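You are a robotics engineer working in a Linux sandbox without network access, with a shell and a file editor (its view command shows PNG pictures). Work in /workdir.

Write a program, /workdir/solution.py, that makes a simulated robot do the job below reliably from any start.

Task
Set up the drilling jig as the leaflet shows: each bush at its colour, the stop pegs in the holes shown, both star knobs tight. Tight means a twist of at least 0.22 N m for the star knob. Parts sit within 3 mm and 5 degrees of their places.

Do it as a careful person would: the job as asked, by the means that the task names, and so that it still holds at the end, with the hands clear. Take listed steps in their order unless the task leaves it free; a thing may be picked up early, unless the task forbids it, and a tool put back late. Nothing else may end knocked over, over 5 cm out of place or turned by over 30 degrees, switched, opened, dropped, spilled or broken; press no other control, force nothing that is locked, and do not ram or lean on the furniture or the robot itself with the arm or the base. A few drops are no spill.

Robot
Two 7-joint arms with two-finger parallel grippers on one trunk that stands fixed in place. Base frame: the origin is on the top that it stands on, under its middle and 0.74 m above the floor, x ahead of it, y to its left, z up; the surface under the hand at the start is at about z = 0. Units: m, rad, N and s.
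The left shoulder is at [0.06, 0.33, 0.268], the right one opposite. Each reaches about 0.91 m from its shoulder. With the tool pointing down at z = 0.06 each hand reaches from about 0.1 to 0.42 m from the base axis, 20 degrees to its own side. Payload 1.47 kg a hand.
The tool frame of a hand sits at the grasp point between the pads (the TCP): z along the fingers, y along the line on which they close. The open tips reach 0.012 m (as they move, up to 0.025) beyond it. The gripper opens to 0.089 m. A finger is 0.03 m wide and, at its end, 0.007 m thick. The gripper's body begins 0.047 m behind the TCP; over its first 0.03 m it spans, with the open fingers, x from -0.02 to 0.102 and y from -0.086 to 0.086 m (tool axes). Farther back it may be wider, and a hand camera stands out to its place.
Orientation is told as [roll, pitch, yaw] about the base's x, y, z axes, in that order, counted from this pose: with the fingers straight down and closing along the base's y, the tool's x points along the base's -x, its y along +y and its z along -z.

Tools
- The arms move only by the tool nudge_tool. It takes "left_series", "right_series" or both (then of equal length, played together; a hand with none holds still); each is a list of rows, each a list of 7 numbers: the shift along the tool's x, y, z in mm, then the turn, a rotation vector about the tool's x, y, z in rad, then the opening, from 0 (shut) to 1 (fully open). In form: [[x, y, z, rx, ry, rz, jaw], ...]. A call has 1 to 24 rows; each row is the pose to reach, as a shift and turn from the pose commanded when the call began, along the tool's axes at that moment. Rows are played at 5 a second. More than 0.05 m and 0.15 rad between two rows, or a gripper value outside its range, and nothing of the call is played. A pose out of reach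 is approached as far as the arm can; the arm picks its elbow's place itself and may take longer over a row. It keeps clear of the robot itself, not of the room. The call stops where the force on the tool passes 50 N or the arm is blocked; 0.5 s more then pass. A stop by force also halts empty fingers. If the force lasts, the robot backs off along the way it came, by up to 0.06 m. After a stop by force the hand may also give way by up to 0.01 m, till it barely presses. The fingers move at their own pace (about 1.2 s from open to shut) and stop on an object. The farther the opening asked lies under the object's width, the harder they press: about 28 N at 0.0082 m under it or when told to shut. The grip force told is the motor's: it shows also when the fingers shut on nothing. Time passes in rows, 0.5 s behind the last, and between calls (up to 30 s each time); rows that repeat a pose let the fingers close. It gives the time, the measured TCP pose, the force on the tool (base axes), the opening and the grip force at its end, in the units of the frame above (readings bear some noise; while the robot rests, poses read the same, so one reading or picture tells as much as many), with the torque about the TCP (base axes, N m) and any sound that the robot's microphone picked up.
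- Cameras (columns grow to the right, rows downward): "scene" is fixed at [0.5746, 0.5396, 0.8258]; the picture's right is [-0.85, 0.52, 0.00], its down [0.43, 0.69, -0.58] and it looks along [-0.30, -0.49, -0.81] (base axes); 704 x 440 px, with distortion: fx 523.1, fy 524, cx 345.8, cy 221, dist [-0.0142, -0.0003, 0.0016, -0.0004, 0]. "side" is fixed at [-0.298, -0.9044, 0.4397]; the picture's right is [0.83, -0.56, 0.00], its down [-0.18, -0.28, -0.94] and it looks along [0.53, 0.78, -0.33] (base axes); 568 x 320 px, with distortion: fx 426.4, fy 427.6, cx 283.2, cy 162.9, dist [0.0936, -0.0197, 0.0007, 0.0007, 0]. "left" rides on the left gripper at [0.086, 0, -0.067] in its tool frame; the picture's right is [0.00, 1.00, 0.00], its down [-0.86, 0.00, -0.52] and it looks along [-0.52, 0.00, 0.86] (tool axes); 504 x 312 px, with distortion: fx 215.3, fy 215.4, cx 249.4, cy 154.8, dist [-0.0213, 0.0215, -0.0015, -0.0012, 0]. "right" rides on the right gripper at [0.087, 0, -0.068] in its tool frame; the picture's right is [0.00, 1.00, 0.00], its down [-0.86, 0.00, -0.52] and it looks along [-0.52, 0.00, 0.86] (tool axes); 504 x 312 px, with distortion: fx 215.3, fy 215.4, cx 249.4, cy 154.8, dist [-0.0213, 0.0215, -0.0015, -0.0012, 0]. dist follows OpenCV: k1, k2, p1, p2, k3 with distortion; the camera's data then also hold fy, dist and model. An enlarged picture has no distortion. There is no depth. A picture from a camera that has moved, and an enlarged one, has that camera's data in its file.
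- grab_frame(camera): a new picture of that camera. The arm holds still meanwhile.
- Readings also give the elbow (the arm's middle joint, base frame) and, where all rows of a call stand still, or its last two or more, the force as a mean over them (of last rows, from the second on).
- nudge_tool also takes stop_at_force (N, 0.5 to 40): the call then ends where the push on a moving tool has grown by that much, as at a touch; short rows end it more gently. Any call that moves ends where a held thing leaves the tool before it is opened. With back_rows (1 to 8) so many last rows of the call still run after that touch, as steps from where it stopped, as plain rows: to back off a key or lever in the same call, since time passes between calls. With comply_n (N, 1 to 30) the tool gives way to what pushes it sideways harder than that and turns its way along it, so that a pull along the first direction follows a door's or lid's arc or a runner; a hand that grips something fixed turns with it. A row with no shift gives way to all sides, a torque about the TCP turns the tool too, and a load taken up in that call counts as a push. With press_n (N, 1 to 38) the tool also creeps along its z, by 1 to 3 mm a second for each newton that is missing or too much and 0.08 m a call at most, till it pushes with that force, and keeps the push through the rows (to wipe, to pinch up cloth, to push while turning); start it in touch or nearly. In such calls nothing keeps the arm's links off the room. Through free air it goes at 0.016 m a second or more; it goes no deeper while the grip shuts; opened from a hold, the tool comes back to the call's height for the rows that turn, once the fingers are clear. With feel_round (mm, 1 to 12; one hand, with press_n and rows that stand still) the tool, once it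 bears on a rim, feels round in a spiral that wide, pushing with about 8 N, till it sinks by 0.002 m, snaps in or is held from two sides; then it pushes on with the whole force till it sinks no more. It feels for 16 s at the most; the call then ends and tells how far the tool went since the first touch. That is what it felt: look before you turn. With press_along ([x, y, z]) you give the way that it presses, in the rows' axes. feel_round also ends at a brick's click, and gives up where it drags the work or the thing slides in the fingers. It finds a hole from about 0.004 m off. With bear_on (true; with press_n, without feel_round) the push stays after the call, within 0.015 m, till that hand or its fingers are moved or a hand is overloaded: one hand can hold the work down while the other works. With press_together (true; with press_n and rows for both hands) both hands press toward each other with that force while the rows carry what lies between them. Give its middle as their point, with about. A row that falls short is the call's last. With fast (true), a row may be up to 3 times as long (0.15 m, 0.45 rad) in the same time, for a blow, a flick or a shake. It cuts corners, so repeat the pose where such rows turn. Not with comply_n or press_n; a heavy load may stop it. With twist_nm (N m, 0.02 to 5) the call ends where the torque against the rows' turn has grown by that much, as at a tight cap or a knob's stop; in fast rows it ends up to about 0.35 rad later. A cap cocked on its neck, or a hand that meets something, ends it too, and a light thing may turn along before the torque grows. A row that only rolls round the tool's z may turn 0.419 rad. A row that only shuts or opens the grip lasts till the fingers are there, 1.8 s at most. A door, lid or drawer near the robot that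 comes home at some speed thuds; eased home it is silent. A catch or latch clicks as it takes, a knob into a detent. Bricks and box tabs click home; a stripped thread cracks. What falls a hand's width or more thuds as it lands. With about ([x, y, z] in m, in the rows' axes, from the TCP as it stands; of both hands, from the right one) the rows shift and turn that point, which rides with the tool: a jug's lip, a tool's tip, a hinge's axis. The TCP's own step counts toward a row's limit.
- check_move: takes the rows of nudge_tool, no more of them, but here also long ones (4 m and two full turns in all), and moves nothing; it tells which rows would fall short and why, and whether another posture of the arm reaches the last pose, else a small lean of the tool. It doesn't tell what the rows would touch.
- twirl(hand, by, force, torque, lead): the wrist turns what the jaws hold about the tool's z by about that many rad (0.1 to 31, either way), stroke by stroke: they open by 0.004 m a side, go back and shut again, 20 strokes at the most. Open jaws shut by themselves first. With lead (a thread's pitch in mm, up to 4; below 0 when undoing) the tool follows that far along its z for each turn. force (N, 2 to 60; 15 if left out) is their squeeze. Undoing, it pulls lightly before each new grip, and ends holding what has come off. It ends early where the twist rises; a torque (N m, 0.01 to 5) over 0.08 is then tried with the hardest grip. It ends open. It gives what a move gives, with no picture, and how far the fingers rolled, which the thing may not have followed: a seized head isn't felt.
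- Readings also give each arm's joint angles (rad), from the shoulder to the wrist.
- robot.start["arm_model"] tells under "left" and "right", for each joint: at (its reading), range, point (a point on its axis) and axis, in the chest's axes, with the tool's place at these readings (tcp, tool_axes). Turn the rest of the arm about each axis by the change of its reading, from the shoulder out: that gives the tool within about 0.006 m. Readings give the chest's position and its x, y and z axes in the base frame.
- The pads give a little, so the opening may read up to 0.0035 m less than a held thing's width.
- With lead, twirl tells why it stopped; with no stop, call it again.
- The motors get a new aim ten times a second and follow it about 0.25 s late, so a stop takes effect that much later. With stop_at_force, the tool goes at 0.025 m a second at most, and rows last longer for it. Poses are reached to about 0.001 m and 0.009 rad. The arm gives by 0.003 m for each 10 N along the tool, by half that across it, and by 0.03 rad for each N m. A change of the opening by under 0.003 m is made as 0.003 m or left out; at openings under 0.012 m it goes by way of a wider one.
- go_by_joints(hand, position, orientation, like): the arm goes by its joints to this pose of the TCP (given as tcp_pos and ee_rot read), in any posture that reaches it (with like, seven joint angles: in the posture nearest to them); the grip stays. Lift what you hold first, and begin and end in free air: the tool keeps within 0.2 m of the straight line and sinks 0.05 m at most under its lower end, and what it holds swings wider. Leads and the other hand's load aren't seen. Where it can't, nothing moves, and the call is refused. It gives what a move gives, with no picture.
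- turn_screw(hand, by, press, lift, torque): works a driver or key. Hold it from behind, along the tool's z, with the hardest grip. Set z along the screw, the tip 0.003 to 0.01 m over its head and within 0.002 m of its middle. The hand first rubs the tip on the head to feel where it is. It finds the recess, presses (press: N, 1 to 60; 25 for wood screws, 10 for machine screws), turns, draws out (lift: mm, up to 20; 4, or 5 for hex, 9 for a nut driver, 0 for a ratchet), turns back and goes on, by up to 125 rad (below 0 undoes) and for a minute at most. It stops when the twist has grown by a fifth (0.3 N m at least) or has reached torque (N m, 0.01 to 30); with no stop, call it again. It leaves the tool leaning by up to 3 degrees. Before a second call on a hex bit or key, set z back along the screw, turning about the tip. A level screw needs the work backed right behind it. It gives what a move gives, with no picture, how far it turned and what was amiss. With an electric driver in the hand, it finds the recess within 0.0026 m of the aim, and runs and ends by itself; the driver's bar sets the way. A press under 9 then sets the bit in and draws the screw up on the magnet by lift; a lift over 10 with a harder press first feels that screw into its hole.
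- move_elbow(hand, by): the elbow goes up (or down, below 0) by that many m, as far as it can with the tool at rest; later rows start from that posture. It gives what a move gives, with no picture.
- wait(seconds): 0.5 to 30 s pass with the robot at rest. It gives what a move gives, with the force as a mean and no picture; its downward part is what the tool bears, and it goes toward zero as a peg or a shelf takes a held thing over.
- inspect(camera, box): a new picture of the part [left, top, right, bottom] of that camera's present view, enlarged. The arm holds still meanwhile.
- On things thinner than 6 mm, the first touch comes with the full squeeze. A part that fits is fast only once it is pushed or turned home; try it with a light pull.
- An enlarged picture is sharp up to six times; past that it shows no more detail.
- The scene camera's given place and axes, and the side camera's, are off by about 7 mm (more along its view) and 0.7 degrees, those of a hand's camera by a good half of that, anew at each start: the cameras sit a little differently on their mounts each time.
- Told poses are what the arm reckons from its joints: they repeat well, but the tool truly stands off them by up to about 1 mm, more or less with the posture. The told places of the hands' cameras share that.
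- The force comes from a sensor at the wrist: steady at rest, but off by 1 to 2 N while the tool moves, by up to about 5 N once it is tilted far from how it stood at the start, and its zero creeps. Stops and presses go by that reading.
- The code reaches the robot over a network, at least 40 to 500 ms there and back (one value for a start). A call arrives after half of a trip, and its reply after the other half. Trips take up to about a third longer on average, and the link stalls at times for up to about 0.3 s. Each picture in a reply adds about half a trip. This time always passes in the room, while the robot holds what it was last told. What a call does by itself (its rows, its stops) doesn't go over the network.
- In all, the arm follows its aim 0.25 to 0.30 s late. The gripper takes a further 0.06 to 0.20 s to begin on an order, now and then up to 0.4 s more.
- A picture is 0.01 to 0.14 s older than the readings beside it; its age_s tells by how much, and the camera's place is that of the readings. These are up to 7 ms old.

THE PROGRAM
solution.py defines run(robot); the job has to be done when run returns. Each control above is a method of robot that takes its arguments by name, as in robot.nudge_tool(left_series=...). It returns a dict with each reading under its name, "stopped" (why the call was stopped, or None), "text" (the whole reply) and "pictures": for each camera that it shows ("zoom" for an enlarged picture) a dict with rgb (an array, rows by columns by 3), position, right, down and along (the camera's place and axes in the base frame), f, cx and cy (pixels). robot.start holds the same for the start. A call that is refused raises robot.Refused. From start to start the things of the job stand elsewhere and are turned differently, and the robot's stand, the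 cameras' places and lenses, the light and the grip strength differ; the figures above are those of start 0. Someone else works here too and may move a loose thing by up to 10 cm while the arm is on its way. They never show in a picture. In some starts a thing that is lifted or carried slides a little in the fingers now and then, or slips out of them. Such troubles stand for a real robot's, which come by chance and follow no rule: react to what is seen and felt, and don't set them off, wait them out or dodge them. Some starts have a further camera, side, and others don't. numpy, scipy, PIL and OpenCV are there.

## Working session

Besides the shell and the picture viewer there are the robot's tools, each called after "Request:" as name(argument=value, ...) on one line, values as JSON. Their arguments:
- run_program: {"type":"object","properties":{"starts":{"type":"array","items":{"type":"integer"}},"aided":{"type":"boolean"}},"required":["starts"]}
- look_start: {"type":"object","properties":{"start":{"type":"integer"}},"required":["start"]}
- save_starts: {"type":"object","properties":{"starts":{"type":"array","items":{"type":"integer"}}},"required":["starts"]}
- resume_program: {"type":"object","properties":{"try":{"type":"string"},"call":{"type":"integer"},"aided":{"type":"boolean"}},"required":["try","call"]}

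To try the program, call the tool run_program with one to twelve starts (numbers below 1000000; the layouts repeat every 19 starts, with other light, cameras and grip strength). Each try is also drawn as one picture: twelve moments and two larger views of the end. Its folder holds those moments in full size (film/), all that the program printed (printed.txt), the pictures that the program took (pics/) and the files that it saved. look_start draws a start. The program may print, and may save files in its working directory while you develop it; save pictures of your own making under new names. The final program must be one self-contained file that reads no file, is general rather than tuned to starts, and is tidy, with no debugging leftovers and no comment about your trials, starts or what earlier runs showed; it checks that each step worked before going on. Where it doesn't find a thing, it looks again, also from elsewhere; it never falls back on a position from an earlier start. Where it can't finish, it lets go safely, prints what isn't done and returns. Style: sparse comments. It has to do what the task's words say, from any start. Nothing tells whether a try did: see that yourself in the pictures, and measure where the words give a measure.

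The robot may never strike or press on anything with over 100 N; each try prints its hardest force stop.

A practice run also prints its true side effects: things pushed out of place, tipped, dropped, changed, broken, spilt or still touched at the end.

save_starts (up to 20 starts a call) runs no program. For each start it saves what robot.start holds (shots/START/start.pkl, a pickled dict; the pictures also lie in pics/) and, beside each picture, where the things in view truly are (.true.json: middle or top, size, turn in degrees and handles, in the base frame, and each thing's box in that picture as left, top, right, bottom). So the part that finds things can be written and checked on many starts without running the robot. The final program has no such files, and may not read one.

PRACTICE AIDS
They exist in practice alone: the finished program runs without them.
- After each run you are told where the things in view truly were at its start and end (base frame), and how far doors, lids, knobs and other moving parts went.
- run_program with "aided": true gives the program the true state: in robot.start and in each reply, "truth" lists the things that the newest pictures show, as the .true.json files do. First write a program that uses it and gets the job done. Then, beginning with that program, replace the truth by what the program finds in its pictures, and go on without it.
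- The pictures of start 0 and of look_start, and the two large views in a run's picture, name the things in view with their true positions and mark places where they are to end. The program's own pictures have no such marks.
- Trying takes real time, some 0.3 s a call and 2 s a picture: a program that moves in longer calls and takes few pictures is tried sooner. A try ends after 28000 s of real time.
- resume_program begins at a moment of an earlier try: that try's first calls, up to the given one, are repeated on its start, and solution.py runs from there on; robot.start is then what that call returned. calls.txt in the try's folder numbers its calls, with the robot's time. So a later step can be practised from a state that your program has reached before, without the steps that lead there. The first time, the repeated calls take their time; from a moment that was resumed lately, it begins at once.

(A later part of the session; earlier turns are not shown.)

```bash
cd /workdir && ls && wc -l src/*.py && cat mk
```

```text
__pycache__
dev.py
edit.py
exp
lib.py
mk
pics
runs
sheet.py
shots
solution.py
src
start0
t1.py
t10.py
t11.py
t12.py
t13.py
t14.py
t15.py
t16.py
t17.py
t18.py
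t19.py
t2.py
t20.py
t21.py
t3.py
t4.py
t5.py
t6.py
t7.py
t8.py
t9.py
tmp
    13 src/00_head.py
   113 src/10_geom.py
   122 src/12_solids.py
   159 src/14_parts.py
    55 src/20_chain.py
   176 src/22_arm.py
   164 src/24_room.py
    98 src/30_fit.py
   154 src/32_find.py
   284 src/40_eyes.py
   170 src/50_grips.py
   147 src/52_hands.py
   204 src/54_fitter.py
   139 src/60_job.py
  1998 total
#!/bin/bash
cd /workdir
python3 - "$@" <<'PY'
import sys,glob
parts=[open(f).read().strip('\n') for f in sorted(glob.glob('src/*.py'))]
open('lib.py','w').write('\n\n\n'.join(parts)+'\n')
parts+=[open(f).read().strip('\n') for f in sys.argv[1:]]
open('solution.py','w').write('\n\n\n'.join(parts)+'\n')
PY
python3 -m py_compile solution.py && wc -l solution.py
```

```bash
cd /workdir && cat src/00_head.py src/10_geom.py src/12_solids.py src/14_parts.py src/20_chain.py
```

```text
"""Sets up the drilling jig as its leaflet shows. Lengths are in metres, poses are 4x4 matrices."""
import functools
import itertools

import cv2
import numpy as np
from scipy import ndimage
from scipy.optimize import least_squares
from scipy.spatial.transform import Rotation

MM = 1e-3
X, Y, Z = np.eye(3)
DOWN = np.diag([-1.0, 1.0, -1.0])
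# ---------------------------------------------------------------- geometry

def unit(v):
    v = np.asarray(v, float)
    return v / (np.linalg.norm(v, axis=-1, keepdims=True) + 1e-12)


def wrap(angle, period=2 * np.pi):
    return (angle + period / 2) % period - period / 2


def turn(vector):
    return cv2.Rodrigues(np.asarray(vector, float))[0]


def turn_of(R):
    return Rotation.from_matrix(R).as_rotvec()


def pose(p=(0, 0, 0), R=None):
    T = np.eye(4)
    T[:3, 3] = p
    if R is not None:
        T[:3, :3] = R
    return T


def flat_pose(x, y, z, yaw=0.0):
    return pose((x, y, z), turn(Z * yaw))


def inv(T):
    return pose(-T[:3, :3].T @ T[:3, 3], T[:3, :3].T)


def apply(T, points):
    return np.asarray(points, float) @ T[:3, :3].T + T[:3, 3]


def shifted(T, by):
    return pose(T[:3, 3] + by, T[:3, :3])


def backed(T, by):
    """A tool pose drawn back along its own axis."""
    return shifted(T, -by * T[:3, 2])


def yaw_of(T):
    return np.arctan2(T[1, 0], T[0, 0])


def tilt_of(T):
    return np.arccos(np.clip(T[2, 2], -1, 1))


def between(A, B):
    """Distance and angle between two poses."""
    return np.linalg.norm(B[:3, 3] - A[:3, 3]), np.linalg.norm(turn_of(A[:3, :3].T @ B[:3, :3]))


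def blend(A, B, s):
    return pose(A[:3, 3] + s * (B[:3, 3] - A[:3, 3]), A[:3, :3] @ turn(s * turn_of(A[:3, :3].T @ B[:3, :3])))


def tool_down(yaw, pitch=0.0):
    return turn(Z * yaw) @ turn(Y * pitch) @ DOWN


class View:
    """A picture with its camera. The camera's pose is the told one times the mount's correction."""

    def __init__(self, data, mount=None, hue=None):
        self.rgb = np.asarray(data['rgb'])
        self.height, self.width = self.rgb.shape[:2]
        u, _, vt = np.linalg.svd(np.column_stack([data['right'], data['down'], data['along']]))
        self.told = pose(data['position'], u @ vt)
        self.mount = np.eye(4) if mount is None else mount
        self.f = np.array([data['f'], data.get('fy', data['f'])])
        self.centre = np.array([data['cx'], data['cy']], float)
        self.dist = np.asarray(data.get('dist', np.zeros(5)), float)
        self.hue, self.screens, self.maps = hue, [], {}

    @property
    def T(self):
        return self.told @ self.mount

    def _distort(self, n):
        k1, k2, p1, p2, k3 = self.dist
        x, y = n[..., 0], n[..., 1]
        r2 = np.minimum(x * x + y * y, 2.5)
        g = 1 + r2 * (k1 + r2 * (k2 + r2 * k3))
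        return np.stack([x * g + 2 * p1 * x * y + p2 * (r2 + 2 * x * x),
                         y * g + p1 * (r2 + 2 * y * y) + 2 * p2 * x * y], -1)

    def project(self, points):
        c = apply(inv(self.T), points)
        n = c[..., :2] / np.maximum(c[..., 2:], 1e-4)
        return (self._distort(n) if self.dist.any() else n) * self.f + self.centre

    def rays(self, pixels):
        seen = (np.asarray(pixels, float) - self.centre) / self.f
        n = seen
        for _ in range(6 if self.dist.any() else 0):
            n = n + seen - self._distort(n)
        return unit(np.concatenate([n, np.ones(n.shape[:-1] + (1,))], -1) @ self.T[:3, :3].T)

    def on_level(self, pixels, z):
        d, eye = self.rays(pixels), self.T[:3, 3]
        return eye + d * ((z - eye[2]) / np.minimum(d[..., 2:], -1e-3))

    def inside(self, pixels, margin=0):
        return ((pixels >= margin) & (pixels <= np.array([self.width, self.height]) - 1 - margin)).all(-1)
class Solid:
    """A box, or a cylinder along its z (round)."""

    def __init__(self, T, half, round=False):
        self.T, self.half, self.round = T, np.asarray(half, float), round

    def moved(self, T):
        return Solid(T @ self.T, self.half, self.round)

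    def distance(self, points):
        p = (points - self.T[:3, 3]) @ self.T[:3, :3]
        if self.round:
            d = np.stack([np.hypot(p[..., 0], p[..., 1]), np.abs(p[..., 2])], -1) - self.half[1:]
        else:
            d = np.abs(p) - self.half
        return np.linalg.norm(np.maximum(d, 0), axis=-1) + np.minimum(d.max(-1), 0)

    def hides(self, eye, points, grow=0.0):
        back = inv(self.T)
        o = apply(back, eye)
        d = apply(back, points) - o
        d[np.abs(d) < 1e-9] = 1e-9
        half = self.half + grow
        a, b = (-half - o) / d, (half - o) / d
        enter, leave = np.minimum(a, b).max(-1), np.maximum(a, b).min(-1)
        if self.round:
            dd = (d[..., :2] ** 2).sum(-1)
            mid = -(d[..., :2] @ o[:2]) / dd
            room = mid ** 2 - (o[:2] @ o[:2] - half[0] ** 2) / dd
            span = np.where(room > 0, np.sqrt(np.abs(room)), -1)
            enter, leave = np.maximum(enter, mid - span), np.minimum(leave, mid + span)
        return (enter < leave) & (enter < 1) & (leave > 0)

    def surface(self, step):
        along = [np.linspace(-h, h, max(2, int(2 * h / step) + 2)) for h in self.half]
        if self.round:
            angles = np.linspace(0, 2 * np.pi, max(10, int(6.3 * self.half[0] / step)), endpoint=False)
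            rim = self.half[0] * np.column_stack([np.cos(angles), np.sin(angles)])
            p = np.array([[*xy, z] for z in along[2] for xy in rim] + [[0, 0, z] for z in along[2][[0, -1]]])
        else:
            p = np.stack(np.meshgrid(*along), -1).reshape(-1, 3)
            p = p[(np.abs(p) > self.half - 1e-9).any(1)]
        return apply(self.T, p)

    def faces(self):
        """Points well inside the faces, and their normals."""
        if self.round:
            out = [np.array([np.cos(a), np.sin(a), 0]) for a in np.arange(12) * np.pi / 6]
            rows = [(0.8 * o + s * Z, s * Z) for o in out for s in (-1, 1)] + [(o, o) for o in out]
        else:
            steps = [np.linspace(-0.8, 0.8, int(np.clip(h / 0.012 + 2, 2, 6))) for h in self.half]
            rows = [(p, s * np.eye(3)[k]) for k in range(3) for s in (-1, 1)
                    for p in itertools.product(*steps[:k], [s], *steps[k + 1:])]
        points, normals = map(np.array, zip(*rows))
        return apply(self.T, points * self.half), normals @ self.T[:3, :3].T


def box(x, y, z):
    """A box from its three ranges in mm."""
    r = np.array([x, y, z], float) * MM
    return Solid(pose(r.mean(1)), np.abs(r[:, 1] - r[:, 0]) / 2)


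def rod(radius, z, at=(0, 0)):
    """An upright cylinder, in mm."""
    return Solid(pose(np.array([*at, (z[0] + z[1]) / 2]) * MM), np.array([radius, radius, (z[1] - z[0]) / 2]) * MM, True)


def outline(corners, step, dark=0, closed=True):
    """Edge samples (point, tangent, dark) along a polygon in mm; dark is 1 where its inside is the darker side."""
    c = np.array(corners, float) * MM
    rows = []
    for a, b in zip(c, np.roll(c, -1, 0) if closed else c[1:]):
        n = max(1, round(np.linalg.norm(b - a) / (step * MM)))
        rows += [[*(a + (b - a) * (i + 0.5) / n), *unit(b - a), dark] for i in range(n)]
    return np.array(rows)


def ring(radius, z, at=(0, 0), dark=0, n=36):
    a = (np.arange(n) + 0.5) * 2 * np.pi / n
    c, s = np.cos(a), np.sin(a)
    return np.column_stack([(at[0] + radius * c) * MM, (at[1] + radius * s) * MM, np.full(n, z * MM),
                            -s, c, np.zeros(n), np.full(n, dark)])


def frame(half_x, half_y, z, step, dark=0):
    return outline([(-half_x, -half_y, z), (half_x, -half_y, z), (half_x, half_y, z), (-half_x, half_y, z)], step, dark)


def posts(half_x, half_y, z, step):
    return np.vstack([outline([(i * half_x, j * half_y, z[0]), (i * half_x, j * half_y, z[1])], step, closed=False)
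                      for i in (-1, 1) for j in (-1, 1)])


class Shape:
    """A part's solids and edges in its own frame. Barrels are rods whose outlines show; the coat bears the paint."""

    def __init__(self, paint, solids, edges, barrels=(), coat=None):
        self.paint, self.solids, self.edges, self.barrels = paint, solids, np.vstack(edges), barrels
        self.faces, self.middle = (coat or solids[0]).faces(), solids[0].T[:3, 3]
        self.hull = np.vstack([s.surface(0.005 if s.round else 1) for s in solids])
        self.radius = np.linalg.norm(self.hull - self.middle, axis=1).max()

    def faces_seen(self, T, eye):
        """Painted points in sight, and weights that favour the well lit ones."""
        points, normals = apply(T, self.faces[0]), self.faces[1] @ T[:3, :3].T
        weights = (unit(eye - points) * normals).sum(1) * (0.15 + np.maximum(normals[:, 2], 0))
        return points[weights > 0.01], weights[weights > 0.01]

    def seen_from(self, eye):
        rows = [self.edges]
        for b in self.barrels:
            to_eye, r = (eye - b.T[:3, 3])[:2], b.half[0]
            if np.linalg.norm(to_eye) > 3 * r:
                swing = np.arccos(r / np.linalg.norm(to_eye))
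                for a in np.arctan2(to_eye[1], to_eye[0]) + np.array([-swing, swing]):
                    rows.append([[*(b.T[:3, 3] + [r * np.cos(a), r * np.sin(a), z]), 0, 0, 1, 0]
                                 for z in np.linspace(-0.8, 0.8, 7) * b.half[2]])
        rows = np.vstack(rows)
        for s in self.solids:
            rows = rows[~s.hides(eye, rows[:, :3], -0.15 * MM)]
        return rows
# ---------------------------------------------------------------- the parts, in mm; z is up as assembled

PLATE_TOP, BAR_TOP, STUD_TOP = 18.0, 62.0, 73.0
STUDS = [(10, 100), (10, -100)]
PEG_HOLES = [(-42, y) for y in (80, 40, 0, -40, -80)]
BUSH_HOLES = [(0, y) for y in (54, 18, -18, -54)]
HOLDER_HOLES = [(-24, y) for y in range(-100, 101, 40)]
BORES = {'red': 2.9, 'yellow': 3.9, 'green': 4.95, 'blue': 5.95}

NAMES = {'fence': 'fence', 'riser': 'riser block', 'bar': 'guide bar', 'washer': 'washer', 'knob': 'star knob',
         'peg': 'stop peg', **{colour: colour + ' bush' for colour in BORES}}
SHANKS = {'fence': 13.0, 'peg': 14.0, **dict.fromkeys(BORES, 13.5)}
STAND_HEIGHTS = {'bar': 20.0, 'washer': 22.0}
BAR_REST = [box((-11, 11), (-88, 88), (-20, -1))] + [box((-30, 30), (y - 7, y + 7), (-20, 0)) for y in (-82, 82)]
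WASHER_STAND = [box((-45, 45), (-20, 20), (0, 14))] + [rod(6, (14, 21), (x, 0)) for x in (-24, 24)]

# The leaflet's frame lies at the middle of its lower edge; in SHEET, x runs up the sheet and y to its left.
SHEET = pose((-0.002, 0, 0.005), turn(Y * np.radians(30 - 90)))
PLAN, PLAN_SCALE = SHEET @ pose((0.0482, -0.1007, 0)), 0.4875
LEAFLET_SOLIDS = [box((0, 300), (-212, 212), (-10, 1)).moved(SHEET), box((62, 200), (-212, 212), (0, 110)),
                  box((122, 200), (-212, 212), (0, 215))]


def star(radius, lobe, z):
    a = np.arange(72) * np.pi / 36
    r = radius + lobe * np.cos(6 * a)
    return outline(np.column_stack([r * np.cos(a), r * np.sin(a), np.full(72, z)]), 99)


def bush_shape(colour):
    head, shank, bore = rod(11, (13.5, 26.1)), rod(7.8, (0, 13.5)), BORES[colour]
    return Shape(colour, [rod(10.5, (13.5, 26.5)), head, shank],
                 [ring(10.5, 26.5), ring(bore, 26.5, dark=1), ring(11, 13.7), ring(7.2, 0, n=24), ring(bore, 0, dark=1, n=24)],
                 [head, shank])


def peg_shape():
    head, shank = rod(11, (14, 32)), rod(7.8, (0, 14))
    return Shape('brass', [head, shank], [ring(11, 32, n=48), ring(11, 14), ring(7.5, 0, n=24)], [head, shank])


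def fence_shape():
    pins = [rod(3.8, (0, 13), (0, y)) for y in (-50, 50)]
    ends = [outline([(-9, y, 13), (9, y, 13), (9, y, 37), (-9, y, 37)], 1.5) for y in (-75, 75)]
    sides = [outline([(x, -75, z), (x, 75, z)], 4, closed=False) for x in (-9, 9) for z in (13, 37)]
    return Shape('beech', [box((-9, 9), (-75, 75), (13, 37))] + pins, ends + sides, pins)


def knob_shape():
    hub = rod(8, (0, 12))
    return Shape('black', [rod(16, (12, 25)), hub],
                 [ring(8.1, 25, dark=-1), ring(4.25, 25, dark=1), star(17.4, 1.9, 24.4), star(17.4, 1.9, 12.6)[::2],
                  ring(8, 0, n=24), ring(4.25, 0, n=24)], [hub])


def leaflet_shape():
    edges = outline([(0, -210, 0), (297, -210, 0), (297, 210, 0), (0, 210, 0)], 10)
    edges[:, :3], edges[:, 3:6] = apply(SHEET, edges[:, :3]), edges[:, 3:6] @ SHEET[:3, :3].T
    return Shape('grey', [box((0, 297), (-210, 210), (-1, 0)).moved(SHEET)], [edges])


SHAPES = {
    'plate': Shape('birch', [box((-70, 70), (-140, 140), (0, PLATE_TOP))] + [rod(4, (PLATE_TOP, STUD_TOP), s) for s in STUDS],
                   [frame(70.1, 140.1, PLATE_TOP, 6, -1)] + [ring(8.1, PLATE_TOP, h, 1, 24) for h in PEG_HOLES]
                   + [ring(4.0, PLATE_TOP, (32, y), 1, 16) for y in (-50, 50)]),
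    'leaflet': leaflet_shape(),
    'plan': Shape('beech', [box((-34, 34), (-68, 68), (-1, 0))], [frame(70 * PLAN_SCALE, 140 * PLAN_SCALE, 0, 3, 1)]),
    'holder': Shape('pine', [box((-44, 44), (-122, 122), (0, 22))],
                    [frame(44, 122, 22, 6, -1)] + [ring(8.5, 22, h, 1, 12) for h in HOLDER_HOLES]),
    'fence': fence_shape(),
    'riser': Shape('beech', [box((-18, 18), (-18, 18), (0, 30))],
                   [frame(18, 18, 30, 2), ring(4.5, 30, dark=1), frame(18, 18, 0, 4), posts(18, 18, (0, 30), 4),
                    ring(4.5, 0, dark=1)]),
    'bar': Shape('grey', [box((-19, 19), (-120, 120), (0, 14))],
                 [frame(19, 120, 14, 4)] + [ring(8.2, 14, h) for h in BUSH_HOLES]
                 + [ring(4.5, 14, (0, y), n=20) for y in (-100, 100)], coat=box((-11.9, 11.9), (-140, 140), (0, 14))),
    'washer': Shape('grey', [rod(12, (0, 2.5))], [ring(12, 2.5, n=48), ring(12, 0), ring(4.3, 2.5, n=24)]),
    'knob': knob_shape(),
    'peg': peg_shape(),
    **{colour: bush_shape(colour) for colour in BORES},
}


def resting(kind, tip, yaws, lift=0.0):
    """Poses of a part tipped about its y by so many degrees, with its middle over the origin."""
    shape = SHAPES[kind]
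    R = turn(Y * np.radians(tip)) @ turn(Z * (np.pi / 6 if kind == 'knob' and 0 < tip < 180 else 0))
    middle = R @ shape.middle
    T = pose((-middle[0], -middle[1], lift * MM - (shape.hull @ R.T)[:, 2].min()), R)
    return [flat_pose(0, 0, 0, np.radians(yaw)) @ T for yaw in yaws]


ROUND = ('peg', 'washer', *BORES)
STANCES = {
    'plate': [(0, range(-12, 13, 3))], 'leaflet': [(0, range(-21, 22, 3))], 'holder': [(0, range(0, 360, 4))],
    'fence': [(0, range(0, 180, 4)), (90, range(0, 360, 4)), (180, range(0, 180, 4))],
    'riser': [(0, range(0, 90, 9)), (90, range(0, 180, 9))],
    'bar': [(0, range(0, 180, 3), lift) for lift in (STAND_HEIGHTS['bar'], 0)],
    'washer': [(0, [0], lift) for lift in (STAND_HEIGHTS['washer'], 0)],
    'knob': [(0, range(0, 60, 10)), (180, range(0, 60, 10)), (50, range(0, 360, 12)), (90, range(0, 360, 12))],
    'peg': [(0, [0]), (180, [0]), (90, range(0, 360, 12))],
    **{colour: [(0, [0]), (180, [0]), (79, range(0, 360, 12))] for colour in BORES},
}
RESTS = {kind: [resting(kind, *stance) for stance in stances] for kind, stances in STANCES.items()}


class Thing:
    def __init__(self, kind, T, score=1.0):
        self.kind, self.T, self.score = kind, T, score
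        self.shape, self.name = SHAPES[kind], NAMES.get(kind, kind)
        self.fitted = self.tight = self.doubtful = False

    def solids(self, T=None):
        own = [rod(20, (12, 25)), rod(8, (0, 12))] if self.kind == 'knob' else self.shape.solids
        return [s.moved(self.T if T is None else T) for s in own]

    @property
    def middle(self):
        return apply(self.T, self.shape.middle)


# ---------------------------------------------------------------- the robot's hand

FULL_GAP = 0.0888


def tip_reach(gap):
    """How far the fingertips reach beyond the TCP; the fingers swing on a link."""
    return np.sqrt(0.055 ** 2 - (gap / 2 - 0.009) ** 2) - 0.0299


def finger_solids(gap):
    h, tip = gap / 2 / MM, tip_reach(gap) / MM
    parts = [((-16, 16), (h, h + 7), (tip - 42, tip)), ((-9, 9), (h + 6, h + 13), (tip - 45, tip - 10)),
             ((-16, 16), (h, h + 21), (tip - 70, tip - 42)), ((-9, 9), (h + 20, h + 34), (tip - 80, tip - 53)),
             ((-9, 9), (h + 33, min(h + 52, 87)), (tip - 95, tip - 63))]
    return [box(x, side * np.array(y), z) for x, y, z in parts for side in (-1, 1)]


HAND_BODY = [box((-24, 33), (-55, 55), (-87, -47)), box((-38, 39), (-55, 55), (-165, -87)),
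             box((-58, -30), (-28, 28), (-126, -86)), box((75, 114), (-15, 15), (-104, -66)),
             box((38, 80), (-7, 7), (-132, -96))]
HAND_POINTS = np.vstack([s.surface(0.011) for s in HAND_BODY])
OPEN_TIPS = np.array([(x, y, 0.01) for x in (-0.016, 0.016) for y in (-0.052, -0.044, 0.044, 0.052)])


@functools.lru_cache(maxsize=None)
def finger_points(gap_mm):
    return np.vstack([s.surface(0.004 if i < 4 else 0.008) for i, s in enumerate(finger_solids(gap_mm * MM))])


def clearance(points, solids, cap=0.05):
    """The least distance from points to solids, told up to cap."""
    low, high = points.min(0), points.max(0)
    middle, radius = (low + high) / 2, np.linalg.norm(high - low) / 2
    for s in solids:
        if s.distance(middle) - radius < cap:
            cap = min(cap, s.distance(points).min())
    return cap
# ---------------------------------------------------------------- kinematics

class Chain:
    """One arm's joints, from the robot's own description."""

    def __init__(self, model, chest):
        self.at, self.limits = np.array(model['at']), np.array(model['range'])
        self.points, self.axes = apply(chest, model['point']), unit(model['axis']) @ chest[:3, :3].T
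        u, _, vt = np.linalg.svd(np.array(model['tool_axes']).T)
        self.tool = chest @ pose(model['tcp'], u @ vt)
        self.base = self.points[0] * [1, 1, 0]
        self.spin = np.sign(self.axes[6] @ self.tool[:3, 2])

    def forward(self, q):
        R, t = np.eye(3), np.zeros(3)
        points, axes = np.empty((7, 3)), np.empty((7, 3))
        for i in range(7):
            points[i], axes[i] = R @ self.points[i] + t, R @ self.axes[i]
            R = R @ turn(self.axes[i] * (q[i] - self.at[i]))
            t = points[i] - R @ self.points[i]
        return pose(t, R) @ self.tool, points, axes

    def solve(self, T, q, wish=None, steps=40):
        """Joint angles for a pose, reached from q, or None. wish: a joint and the angle that it should have."""
        q = np.array(q, float)
        for i in range(steps):
            now, points, axes = self.forward(q)
            miss = np.r_[T[:3, 3] - now[:3, 3], 0.25 * cv2.Rodrigues(T[:3, :3] @ now[:3, :3].T)[0].ravel()]
            J = np.vstack([np.cross(axes, now[:3, 3] - points).T, 0.25 * axes.T])
            back = J.T @ np.linalg.inv(J @ J.T + 2e-5 * np.eye(6))
            step = back @ miss
            if wish is not None and i < steps - 8:
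                j, angle = wish
                free = (np.eye(7) - back @ J)[j]
                step += free * (angle - q[j] - step[j]) / (free[j] + 0.02)
            if np.linalg.norm(miss) < 3e-4 and np.abs(step).max() < 0.01:
                return q
            q += step * min(1, 0.4 / np.abs(step).max())
        return None

    def margin(self, q):
        return np.minimum(q - self.limits[:, 0], self.limits[:, 1] - q)

    def posture(self, T):
        """An elbow-up posture for a pose, or None."""
        wrist = T[:3, 3] - 0.247 * T[:3, 2] - self.base
        heading = np.arctan2(wrist[1], wrist[0]) * self.axes[0, 2]
        far = np.clip(np.hypot(*wrist[:2]) / 0.7, 0, 1)
        q = np.array([heading, 1.8 * far - 0.7, 0, 3.3 - 2.3 * far, 0, 0.6, 0])
        q[6] = self.spin * np.arctan2(*(self.forward(q)[0][:3, :3].T @ T[:3, 0])[1::-1])
        q = self.solve(T, q, (2, 0.0))
        if q is None:
            return None
        q[[0, 2, 4, 6]] = wrap(q[[0, 2, 4, 6]])
        return q if self.margin(q).min() > 0.0 else None
```

```bash
cd /workdir && cat src/22_arm.py src/24_room.py
```

```text
# ---------------------------------------------------------------- moving and looking

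class Trouble(Exception):
    """A step that did not work."""


class Refusal(Trouble):
    """A call that the robot would not make; nothing has moved."""


class Missing(Trouble):
    """A part that is nowhere to be seen."""


def subdivide(start, poses, step=0.045, swing=0.135):
    out = []
    for end in poses:
        distance, angle = between(start, end)
        n = max(1, int(np.ceil(max(distance / step, angle / swing))))
        out += [blend(start, end, (i + 1) / n) for i in range(n)]
        start = end
    return out


class Arm:
    def __init__(self, robot, state, side):
        self.robot, self.state, self.side = robot, state, side
        chest = pose(state['chest position'], np.array(state['chest axes']).T)
        self.chain = Chain(state['arm_model'][side], chest)
        self.base = self.chain.base
        self.lens = state['pictures'][side]
        self.camera = inv(self.T) @ View(self.lens).told
        self.mount, self.hue = np.eye(4), None
        self.opening = FULL_GAP
        self.held = self.grasp = self.width = self.bias = self.plate = None
        self.aim = self.T

    @property
    def T(self):
        angles = self.state[self.side + '_ee_rot']
        return pose(self.state[self.side + '_tcp_pos'], Rotation.from_euler('xyz', angles).as_matrix() @ DOWN)

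    @property
    def q(self):
        return np.array(self.state[self.side + '_joint angles'])

    @property
    def gap(self):
        return self.state[self.side + '_finger_gap']

    @property
    def force(self):
        return np.array(self.state[self.side + '_contact_force'])

    @property
    def torque(self):
        return np.array(self.state[self.side + '_ft_torque'])

    @property
    def is_empty(self):
        return self.gap < self.width - 5 * MM

    def call(self, name, **arguments):
        try:
            reply = getattr(self.robot, name)(**arguments)
        except self.robot.Refused as refusal:
            raise Refusal(f'{name} was refused: {refusal}')
        self.state.update({k: v for k, v in reply.items() if k != 'pictures'})
        return reply

    def rows(self, poses):
        back, jaw = inv(self.aim), float(np.clip(self.opening / FULL_GAP, 0, 1))
        steps = [back @ T for T in poses]
        return {self.side + '_series': [[*map(float, D[:3, 3] / MM), *map(float, turn_of(D[:3, :3])), jaw] for D in steps]}

    def aimed_at(self, T, reply):
        """Keeps track of the commanded pose, which rows start from."""
        distance, angle = between(T, self.T)
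        loaded = np.linalg.norm(self.force) > 3
        if "row's line" in reply['text'] and between(self.aim, T)[0] > 1e-5:
            way = T[:3, 3] - self.aim[:3, 3]
            T = blend(self.aim, T, (self.T - self.aim)[:3, 3] @ way / (way @ way))
            distance, angle = between(T, self.T)
        lost = not loaded and (distance > 2.5 * MM or angle > 0.02)
        self.aim = self.T if lost or 'now the measured one' in reply['text'] else T

    def nudge(self, poses, **options):
        reply = self.call('nudge_tool', **self.rows(poses), **options)
        self.aimed_at(poses[-1], reply)
        return reply

    def follow(self, poses, step=0.045, swing=0.135, **options):
        """Goes through the poses on straight lines. Returns why it was stopped, or None."""
        rest = subdivide(self.aim, poses, step, swing)
        while rest:
            n = max(1, min(next((i for i, T in enumerate(rest) if between(self.aim, T)[1] > 2.9), 24), 24))
            stopped = self.nudge(rest[:n], **options)['stopped']
            rest = rest[n:]
            if stopped or (rest and between(self.aim, rest[0])[0] > step + 0.02):
                return stopped or 'fell short'
            rest = subdivide(self.aim, rest[:1], step + 0.004, swing + 0.01) + rest[1:]
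        return None

    def roll(self, by, pitch=0.0, **options):
        """Turns the tool about its axis, following a thread of this pitch. Returns why it was stopped, or None."""
        steps = np.linspace(0, by, max(int(abs(by) / 0.36), 3) + 2)[1:]
        rows = [[0, 0, float(a * pitch / (2 * np.pi) / MM), 0, 0, float(a), self.opening / FULL_GAP] for a in steps]
        reply = self.call('nudge_tool', **{self.side + '_series': rows}, **options)
        self.aimed_at(self.aim @ flat_pose(0, 0, by * pitch / (2 * np.pi), by), reply)
        if reply['stopped']:
            self.aim = self.T
        return reply['stopped']

    def set_gap(self, gap):
        self.opening = min(gap, FULL_GAP)
        self.nudge([self.aim] * 2)

    def reaches(self, poses):
        """Asks the robot whether it can follow these poses from where it stands."""
        try:
            return 'fall short' not in self.call('check_move', **self.rows(poses))['text']
        except Refusal:
            return False

    def go_by_joints(self, T, q):
        angles = Rotation.from_matrix(T[:3, :3] @ DOWN).as_euler('xyz')
        reply = self.call('go_by_joints', hand=self.side, position=T[:3, 3].tolist(), orientation=angles.tolist(),
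                          like=[float(a) for a in q])
        self.aimed_at(T, reply)
        return reply['stopped']

    def polar(self, T):
        """A pose as seen from the arm's base: heading, radius, height, lean (2) and twist (0: camera outward)."""
        x, y, z = T[:3, 3] - self.base
        heading = np.arctan2(y, x)
        R = turn(-Z * heading) @ T[:3, :3]
        lean = unit(np.cross(-Z, R[:, 2])) * np.arccos(np.clip(-R[2, 2], -1, 1))
        return np.array([heading, np.hypot(x, y), z, *lean[:2], yaw_of(turn(-lean) @ R)])

    def from_polar(self, heading, radius, height, lean_x=0.0, lean_y=0.0, twist=0.0):
        R = turn(Z * heading)
        return pose(self.base + R @ [radius, 0, height], R @ turn([lean_x, lean_y, 0]) @ tool_down(np.pi + twist))

    def view_from(self, T):
        """The view that the camera would have at this tool pose."""
        view = View(self.lens, self.mount)
        view.told = T @ self.camera
        return view

    def look(self, points=None, most=6.0):
        """A picture, enlarged round the given points."""
        whole = self.view_from(self.T)
        size = np.array([whole.width, whole.height])
        if points is not None:
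            pixels = np.clip(whole.project(points), 0, size)
            half = size / 2 * np.clip((np.ptp(pixels, axis=0) / size).max(), 1 / most, 1)
            middle = np.clip((pixels.min(0) + pixels.max(0)) / 2, half, size - half)
        if points is None or half[0] > 0.47 * size[0]:
            data = self.call('grab_frame', camera=self.side)['pictures'][self.side]
        else:
            corners = [int(round(v)) for v in (*(middle - half), *(middle + half))]
            data = self.call('inspect', camera=self.side, box=corners)['pictures']['zoom']
        view = View(data, self.mount, self.hue)
        view.tool = view.told @ inv(self.camera)
        view.screens = [s.moved(view.tool) for s in finger_solids(self.gap)]
        return view

    def links(self, q):
        """Points that lie within 0.05 of the skin of the upper arm, elbow, forearm and wrist."""
        T, p, axes = self.chain.forward(q)
        over = p[6] - 0.11 * T[:3, 2]
        along = unit(axes[4] * np.sign(axes[4] @ (p[4] - p[3])))
        line = [p[1], p[2], p[3], p[4] - 0.28 * along, p[4], over, p[6]]
        wide = [(p[3], axes[3] * 0.065), (p[4] - 0.28 * along, axes[3] * 0.055), (p[4], axes[5] * 0.04)]
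        pairs = list(zip(line, line[1:])) + [(c - d, c + d) for c, d in wide]
        return np.vstack([np.linspace(a, b, 5) for a, b in pairs])
# ---------------------------------------------------------------- the room, and ways through it

POLE = [rod(45, (0, 60)), box((-110, 60), (-32, 32), (45, 115)),
        Solid(pose((-0.105, 0, 0.45), turn(Y * -0.27)), (0.024, 0.024, 0.37), True)]
TABLE = box((-2000, 2000), (-2000, 2000), (-500, 0))
# The plate is screwed to the bench, so these are told in its frame: the walls, the corner with the tin, the top.
WALLS = [box((385, 2000), (-2000, 2000), (0, 2000)), box((-2000, 2000), (675, 2000), (0, 2000)), rod(48, (0, 65), (300, 540))]
BENCH = (-0.38, 0.35), (-0.625, 0.625)


class Room:
    """What is known to stand on the bench, and the two arms."""

    def __init__(self, robot):
        state = dict(robot.start)
        self.arms = [Arm(robot, state, side) for side in ('left', 'right')]
        self.things, self.plate, self.leaflet, self.stands = [], None, None, {}
        self.bases = [s.moved(pose(arm.base)) for arm in self.arms for s in (rod(66, (0, 30)), rod(56, (0, 330)))]

    def other(self, arm):
        return self.arms[arm is self.arms[0]]

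    def tall(self):
        """The leaflet and the walls; until they are found, wherever they may be."""
        if self.plate is None:
            return POLE + [box((620, 2000), (-2000, 2000), (0, 2000)), box((-2000, 2000), (500, 2000), (0, 2000)),
                           box((380, 800), (-700, 700), (0, 270))]
        return POLE + self.card() + [s.moved(self.plate.T) for s in WALLS]

    def card(self):
        if self.leaflet is None:
            return [box((110, 400), (-330, 330), (0, 270)).moved(self.plate.T)]
        return [s.moved(self.leaflet) for s in LEAFLET_SOLIDS]

    def fixtures(self):
        return [s for solids in self.stands.values() for s in solids]

    def solids(self, without=()):
        return [TABLE] + self.tall() + self.fixtures() + self.low(without) + self.bases

    def low(self, without=()):
        held = [arm.held for arm in self.arms]
        return [s for t in self.things if t not in without and t not in held for s in t.solids()]

    def all_of(self, kind):
        return [t for t in self.things if t.kind == kind]

    def hand_points(self, arm, gap=None, load=True):
        points = [HAND_POINTS, finger_points(round((arm.gap if gap is None else gap) / MM))]
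        if load and arm.held:
            points += [s.surface(0.008) for s in arm.held.solids(arm.grasp)]
        return np.vstack(points)

    def hand_solids(self, arm):
        own = HAND_BODY + finger_solids(arm.gap) + (arm.held.solids(arm.grasp) if arm.held else [])
        return [s.moved(arm.T) for s in own]

    def bars(self, arm):
        """What the arm's links have to keep away from."""
        return [TABLE] + self.tall() + [s for s in self.bases if s.distance(arm.base) > 0.1]

    def line_is_clear(self, start, end, points, solids):
        least = min(0.01, *(clearance(apply(T, points), solids) - 0.001 for T in (start, end)))
        return all(clearance(apply(T, points), solids) >= least for T in subdivide(start, [end], 0.015, 0.08))

    def swing_is_clear(self, arm, q0, q1, points, solids):
        """Whether the hand and arm stay in free air, and near the straight line, while the joints go from q0 to q1."""
        steps = np.linspace(q0, q1, int(np.abs(q1 - q0).max() / 0.08) + 3)
        poses = [arm.chain.forward(q)[0] for q in steps]
        path = np.array([T[:3, 3] for T in poses])
        off_line = np.linalg.norm(np.cross(path - path[0], unit(path[-1] - path[0])), axis=1).max()
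        if off_line > 0.16 or path[:, 2].min() < min(path[0, 2], path[-1, 2]) - 0.035:
            return False
        tall = self.bars(arm)
        room = min(0.06, *(clearance(arm.links(q)[5:], tall, 0.07) - 0.003 for q in (q0, q1)))
        least = min(0.03, *(clearance(apply(T, points), solids) - 0.004 for T in (poses[0], poses[-1])))
        return least > 0.006 and all(clearance(apply(T, points), solids) >= least for T in poses) \
            and all(clearance(arm.links(q)[5:], tall, 0.07) >= room for q in steps)

    def route(self, arm, goal):
        """Legs (pose, joint angles or None for a straight line) that lead to the goal; None if there is no way."""
        solids = self.solids() + self.hand_solids(self.other(arm))
        points = self.hand_points(arm, max(arm.gap, arm.opening) if arm.held is None else arm.gap)[::2]
        here, there = arm.polar(arm.T), arm.polar(goal)
        distance, angle = between(arm.T, goal)
        if distance < 0.13 and angle < 0.5 and abs(here[5] - there[5]) < 1 \
                and self.line_is_clear(arm.T, goal, points, solids) and arm.reaches([goal]):
            return [(goal, None)]
        for radius, height in itertools.product((None, 0.3), (0.0, 0.15, 0.22, 0.34, 0.42)):
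            up, over = (shifted(T, Z * max(0.0, height - T[2, 3])) for T in (arm.T, goal))
            stops = [over]
            if radius:
                middle = (here + there) / 2
                stops.insert(0, arm.from_polar(middle[0], radius, max(height, middle[2]), twist=middle[5]))
            angles = [arm.chain.solve(up, arm.q)] + [self.posture(arm, T) for T in stops]
            if any(q is None for q in angles) or (not height and min(here[2], there[2]) < 0.11):
                continue
            if (self.line_is_clear(arm.T, up, points, solids) and self.line_is_clear(over, goal, points, solids)
                    and all(self.swing_is_clear(arm, a, b, points, solids) for a, b in zip(angles, angles[1:]))
                    and (height <= here[2] or arm.reaches([up]))):
                return [(up, None)] * bool(height > here[2]) + list(zip(stops, angles[1:])) \
                    + [(goal, None)] * bool(height > there[2])
        return None

    def travel(self, arm, goal, alone=True):
        """Takes the hand to the goal through free air. False if there is no way."""
        if alone:
            self.park(self.other(arm))
        legs = self.route(arm, goal)
        for T, q in legs or []:
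            try:
                stopped = arm.follow([T]) if q is None else arm.go_by_joints(T, q)
            except Refusal:
                return False
            if stopped:
                raise Trouble(f'the {arm.side} arm was stopped on its way: {stopped}')
        return bool(legs) and between(arm.T, goal)[0] < 0.01

    def by_nearness(self, point):
        return sorted(self.arms, key=lambda arm: np.linalg.norm(point - arm.base))

    def park(self, arm):
        rest = arm.from_polar(0.0, 0.14, 0.56)
        if between(arm.T, rest)[0] < 0.01 or self.travel(arm, rest, alone=False):
            return
        arm.follow([shifted(arm.aim, Z * max(0.0, 0.38 - arm.T[2, 3]))], step=0.02, stop_at_force=8)
        if arm.T[2, 3] < 0.3 or arm.go_by_joints(rest, arm.chain.posture(rest)):
            raise Trouble(f'the {arm.side} arm cannot get out of the way')

    def keeps_off_bases(self, arm, T):
        """Whether the robot lets the hand come so near to its two bases."""
        tips = apply(T, OPEN_TIPS)
        own, other = (np.linalg.norm((tips - a.base)[:, :2], axis=1).min() for a in (arm, self.other(arm)))
        wrist = np.linalg.norm((T[:3, 3] - 0.3 * T[:3, 2] - arm.base)[:2])
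        return other > 0.15 and (T[2, 3] > 0.4 or (own > 0.083 and wrist > 0.184 - 0.4 * max(T[2, 3] - 0.04, 0)))

    def posture(self, arm, T):
        """A posture for the pose with room to spare at its joints and round its links, or None."""
        q = arm.chain.posture(T) if self.keeps_off_bases(arm, T) else None
        if q is None or (arm.chain.margin(q) < [0.1, 0.03, 0.1, 0.01, 0.1, 0.1, 0.25]).any():
            return None
        return q if clearance(arm.links(q)[5:], self.bars(arm), 0.07) > 0.06 else None

    def in_sight(self, eye, point, solids):
        return not any(s.hides(eye, np.array([point]))[0] for s in solids)

    def vantages(self, arm, point, distance, cost, pitches=(0.0, 0.2, 0.4, 0.54), screened=True):
        """Tool poses from which the camera sees the point, cheapest first; cost takes the way from point to camera."""
        heading = arm.polar(pose(point))[0]
        solids, points = self.solids(), self.hand_points(arm)[::3]
        screens = (self.tall() if screened else POLE) + self.bases
        options = []
        for twist, pitch in itertools.product(np.linspace(-2.4, 2.4, 13), pitches):
            R = tool_down(heading + np.pi + twist, pitch)
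            back = -R @ arm.camera[:3, :3] @ unit([0, -0.12, 1])
            T = pose(point + distance * back - R @ arm.camera[:3, 3], R)
            options.append((cost(back, R) + 0.03 * abs(arm.polar(T)[5] - arm.polar(arm.T)[5]), len(options), T, back))
        for _, _, T, back in sorted(options):
            if (self.in_sight(point + distance * back, point + 0.01 * back, screens)
                    and clearance(apply(T, points), solids) > 0.025 and self.posture(arm, T) is not None):
                yield T

    def go_to_see(self, arm, point, distance, cost=lambda back, R: 1 - back[2], **options):
        return any(self.travel(arm, T) for T in itertools.islice(self.vantages(arm, point, distance, cost, **options), 5))
```

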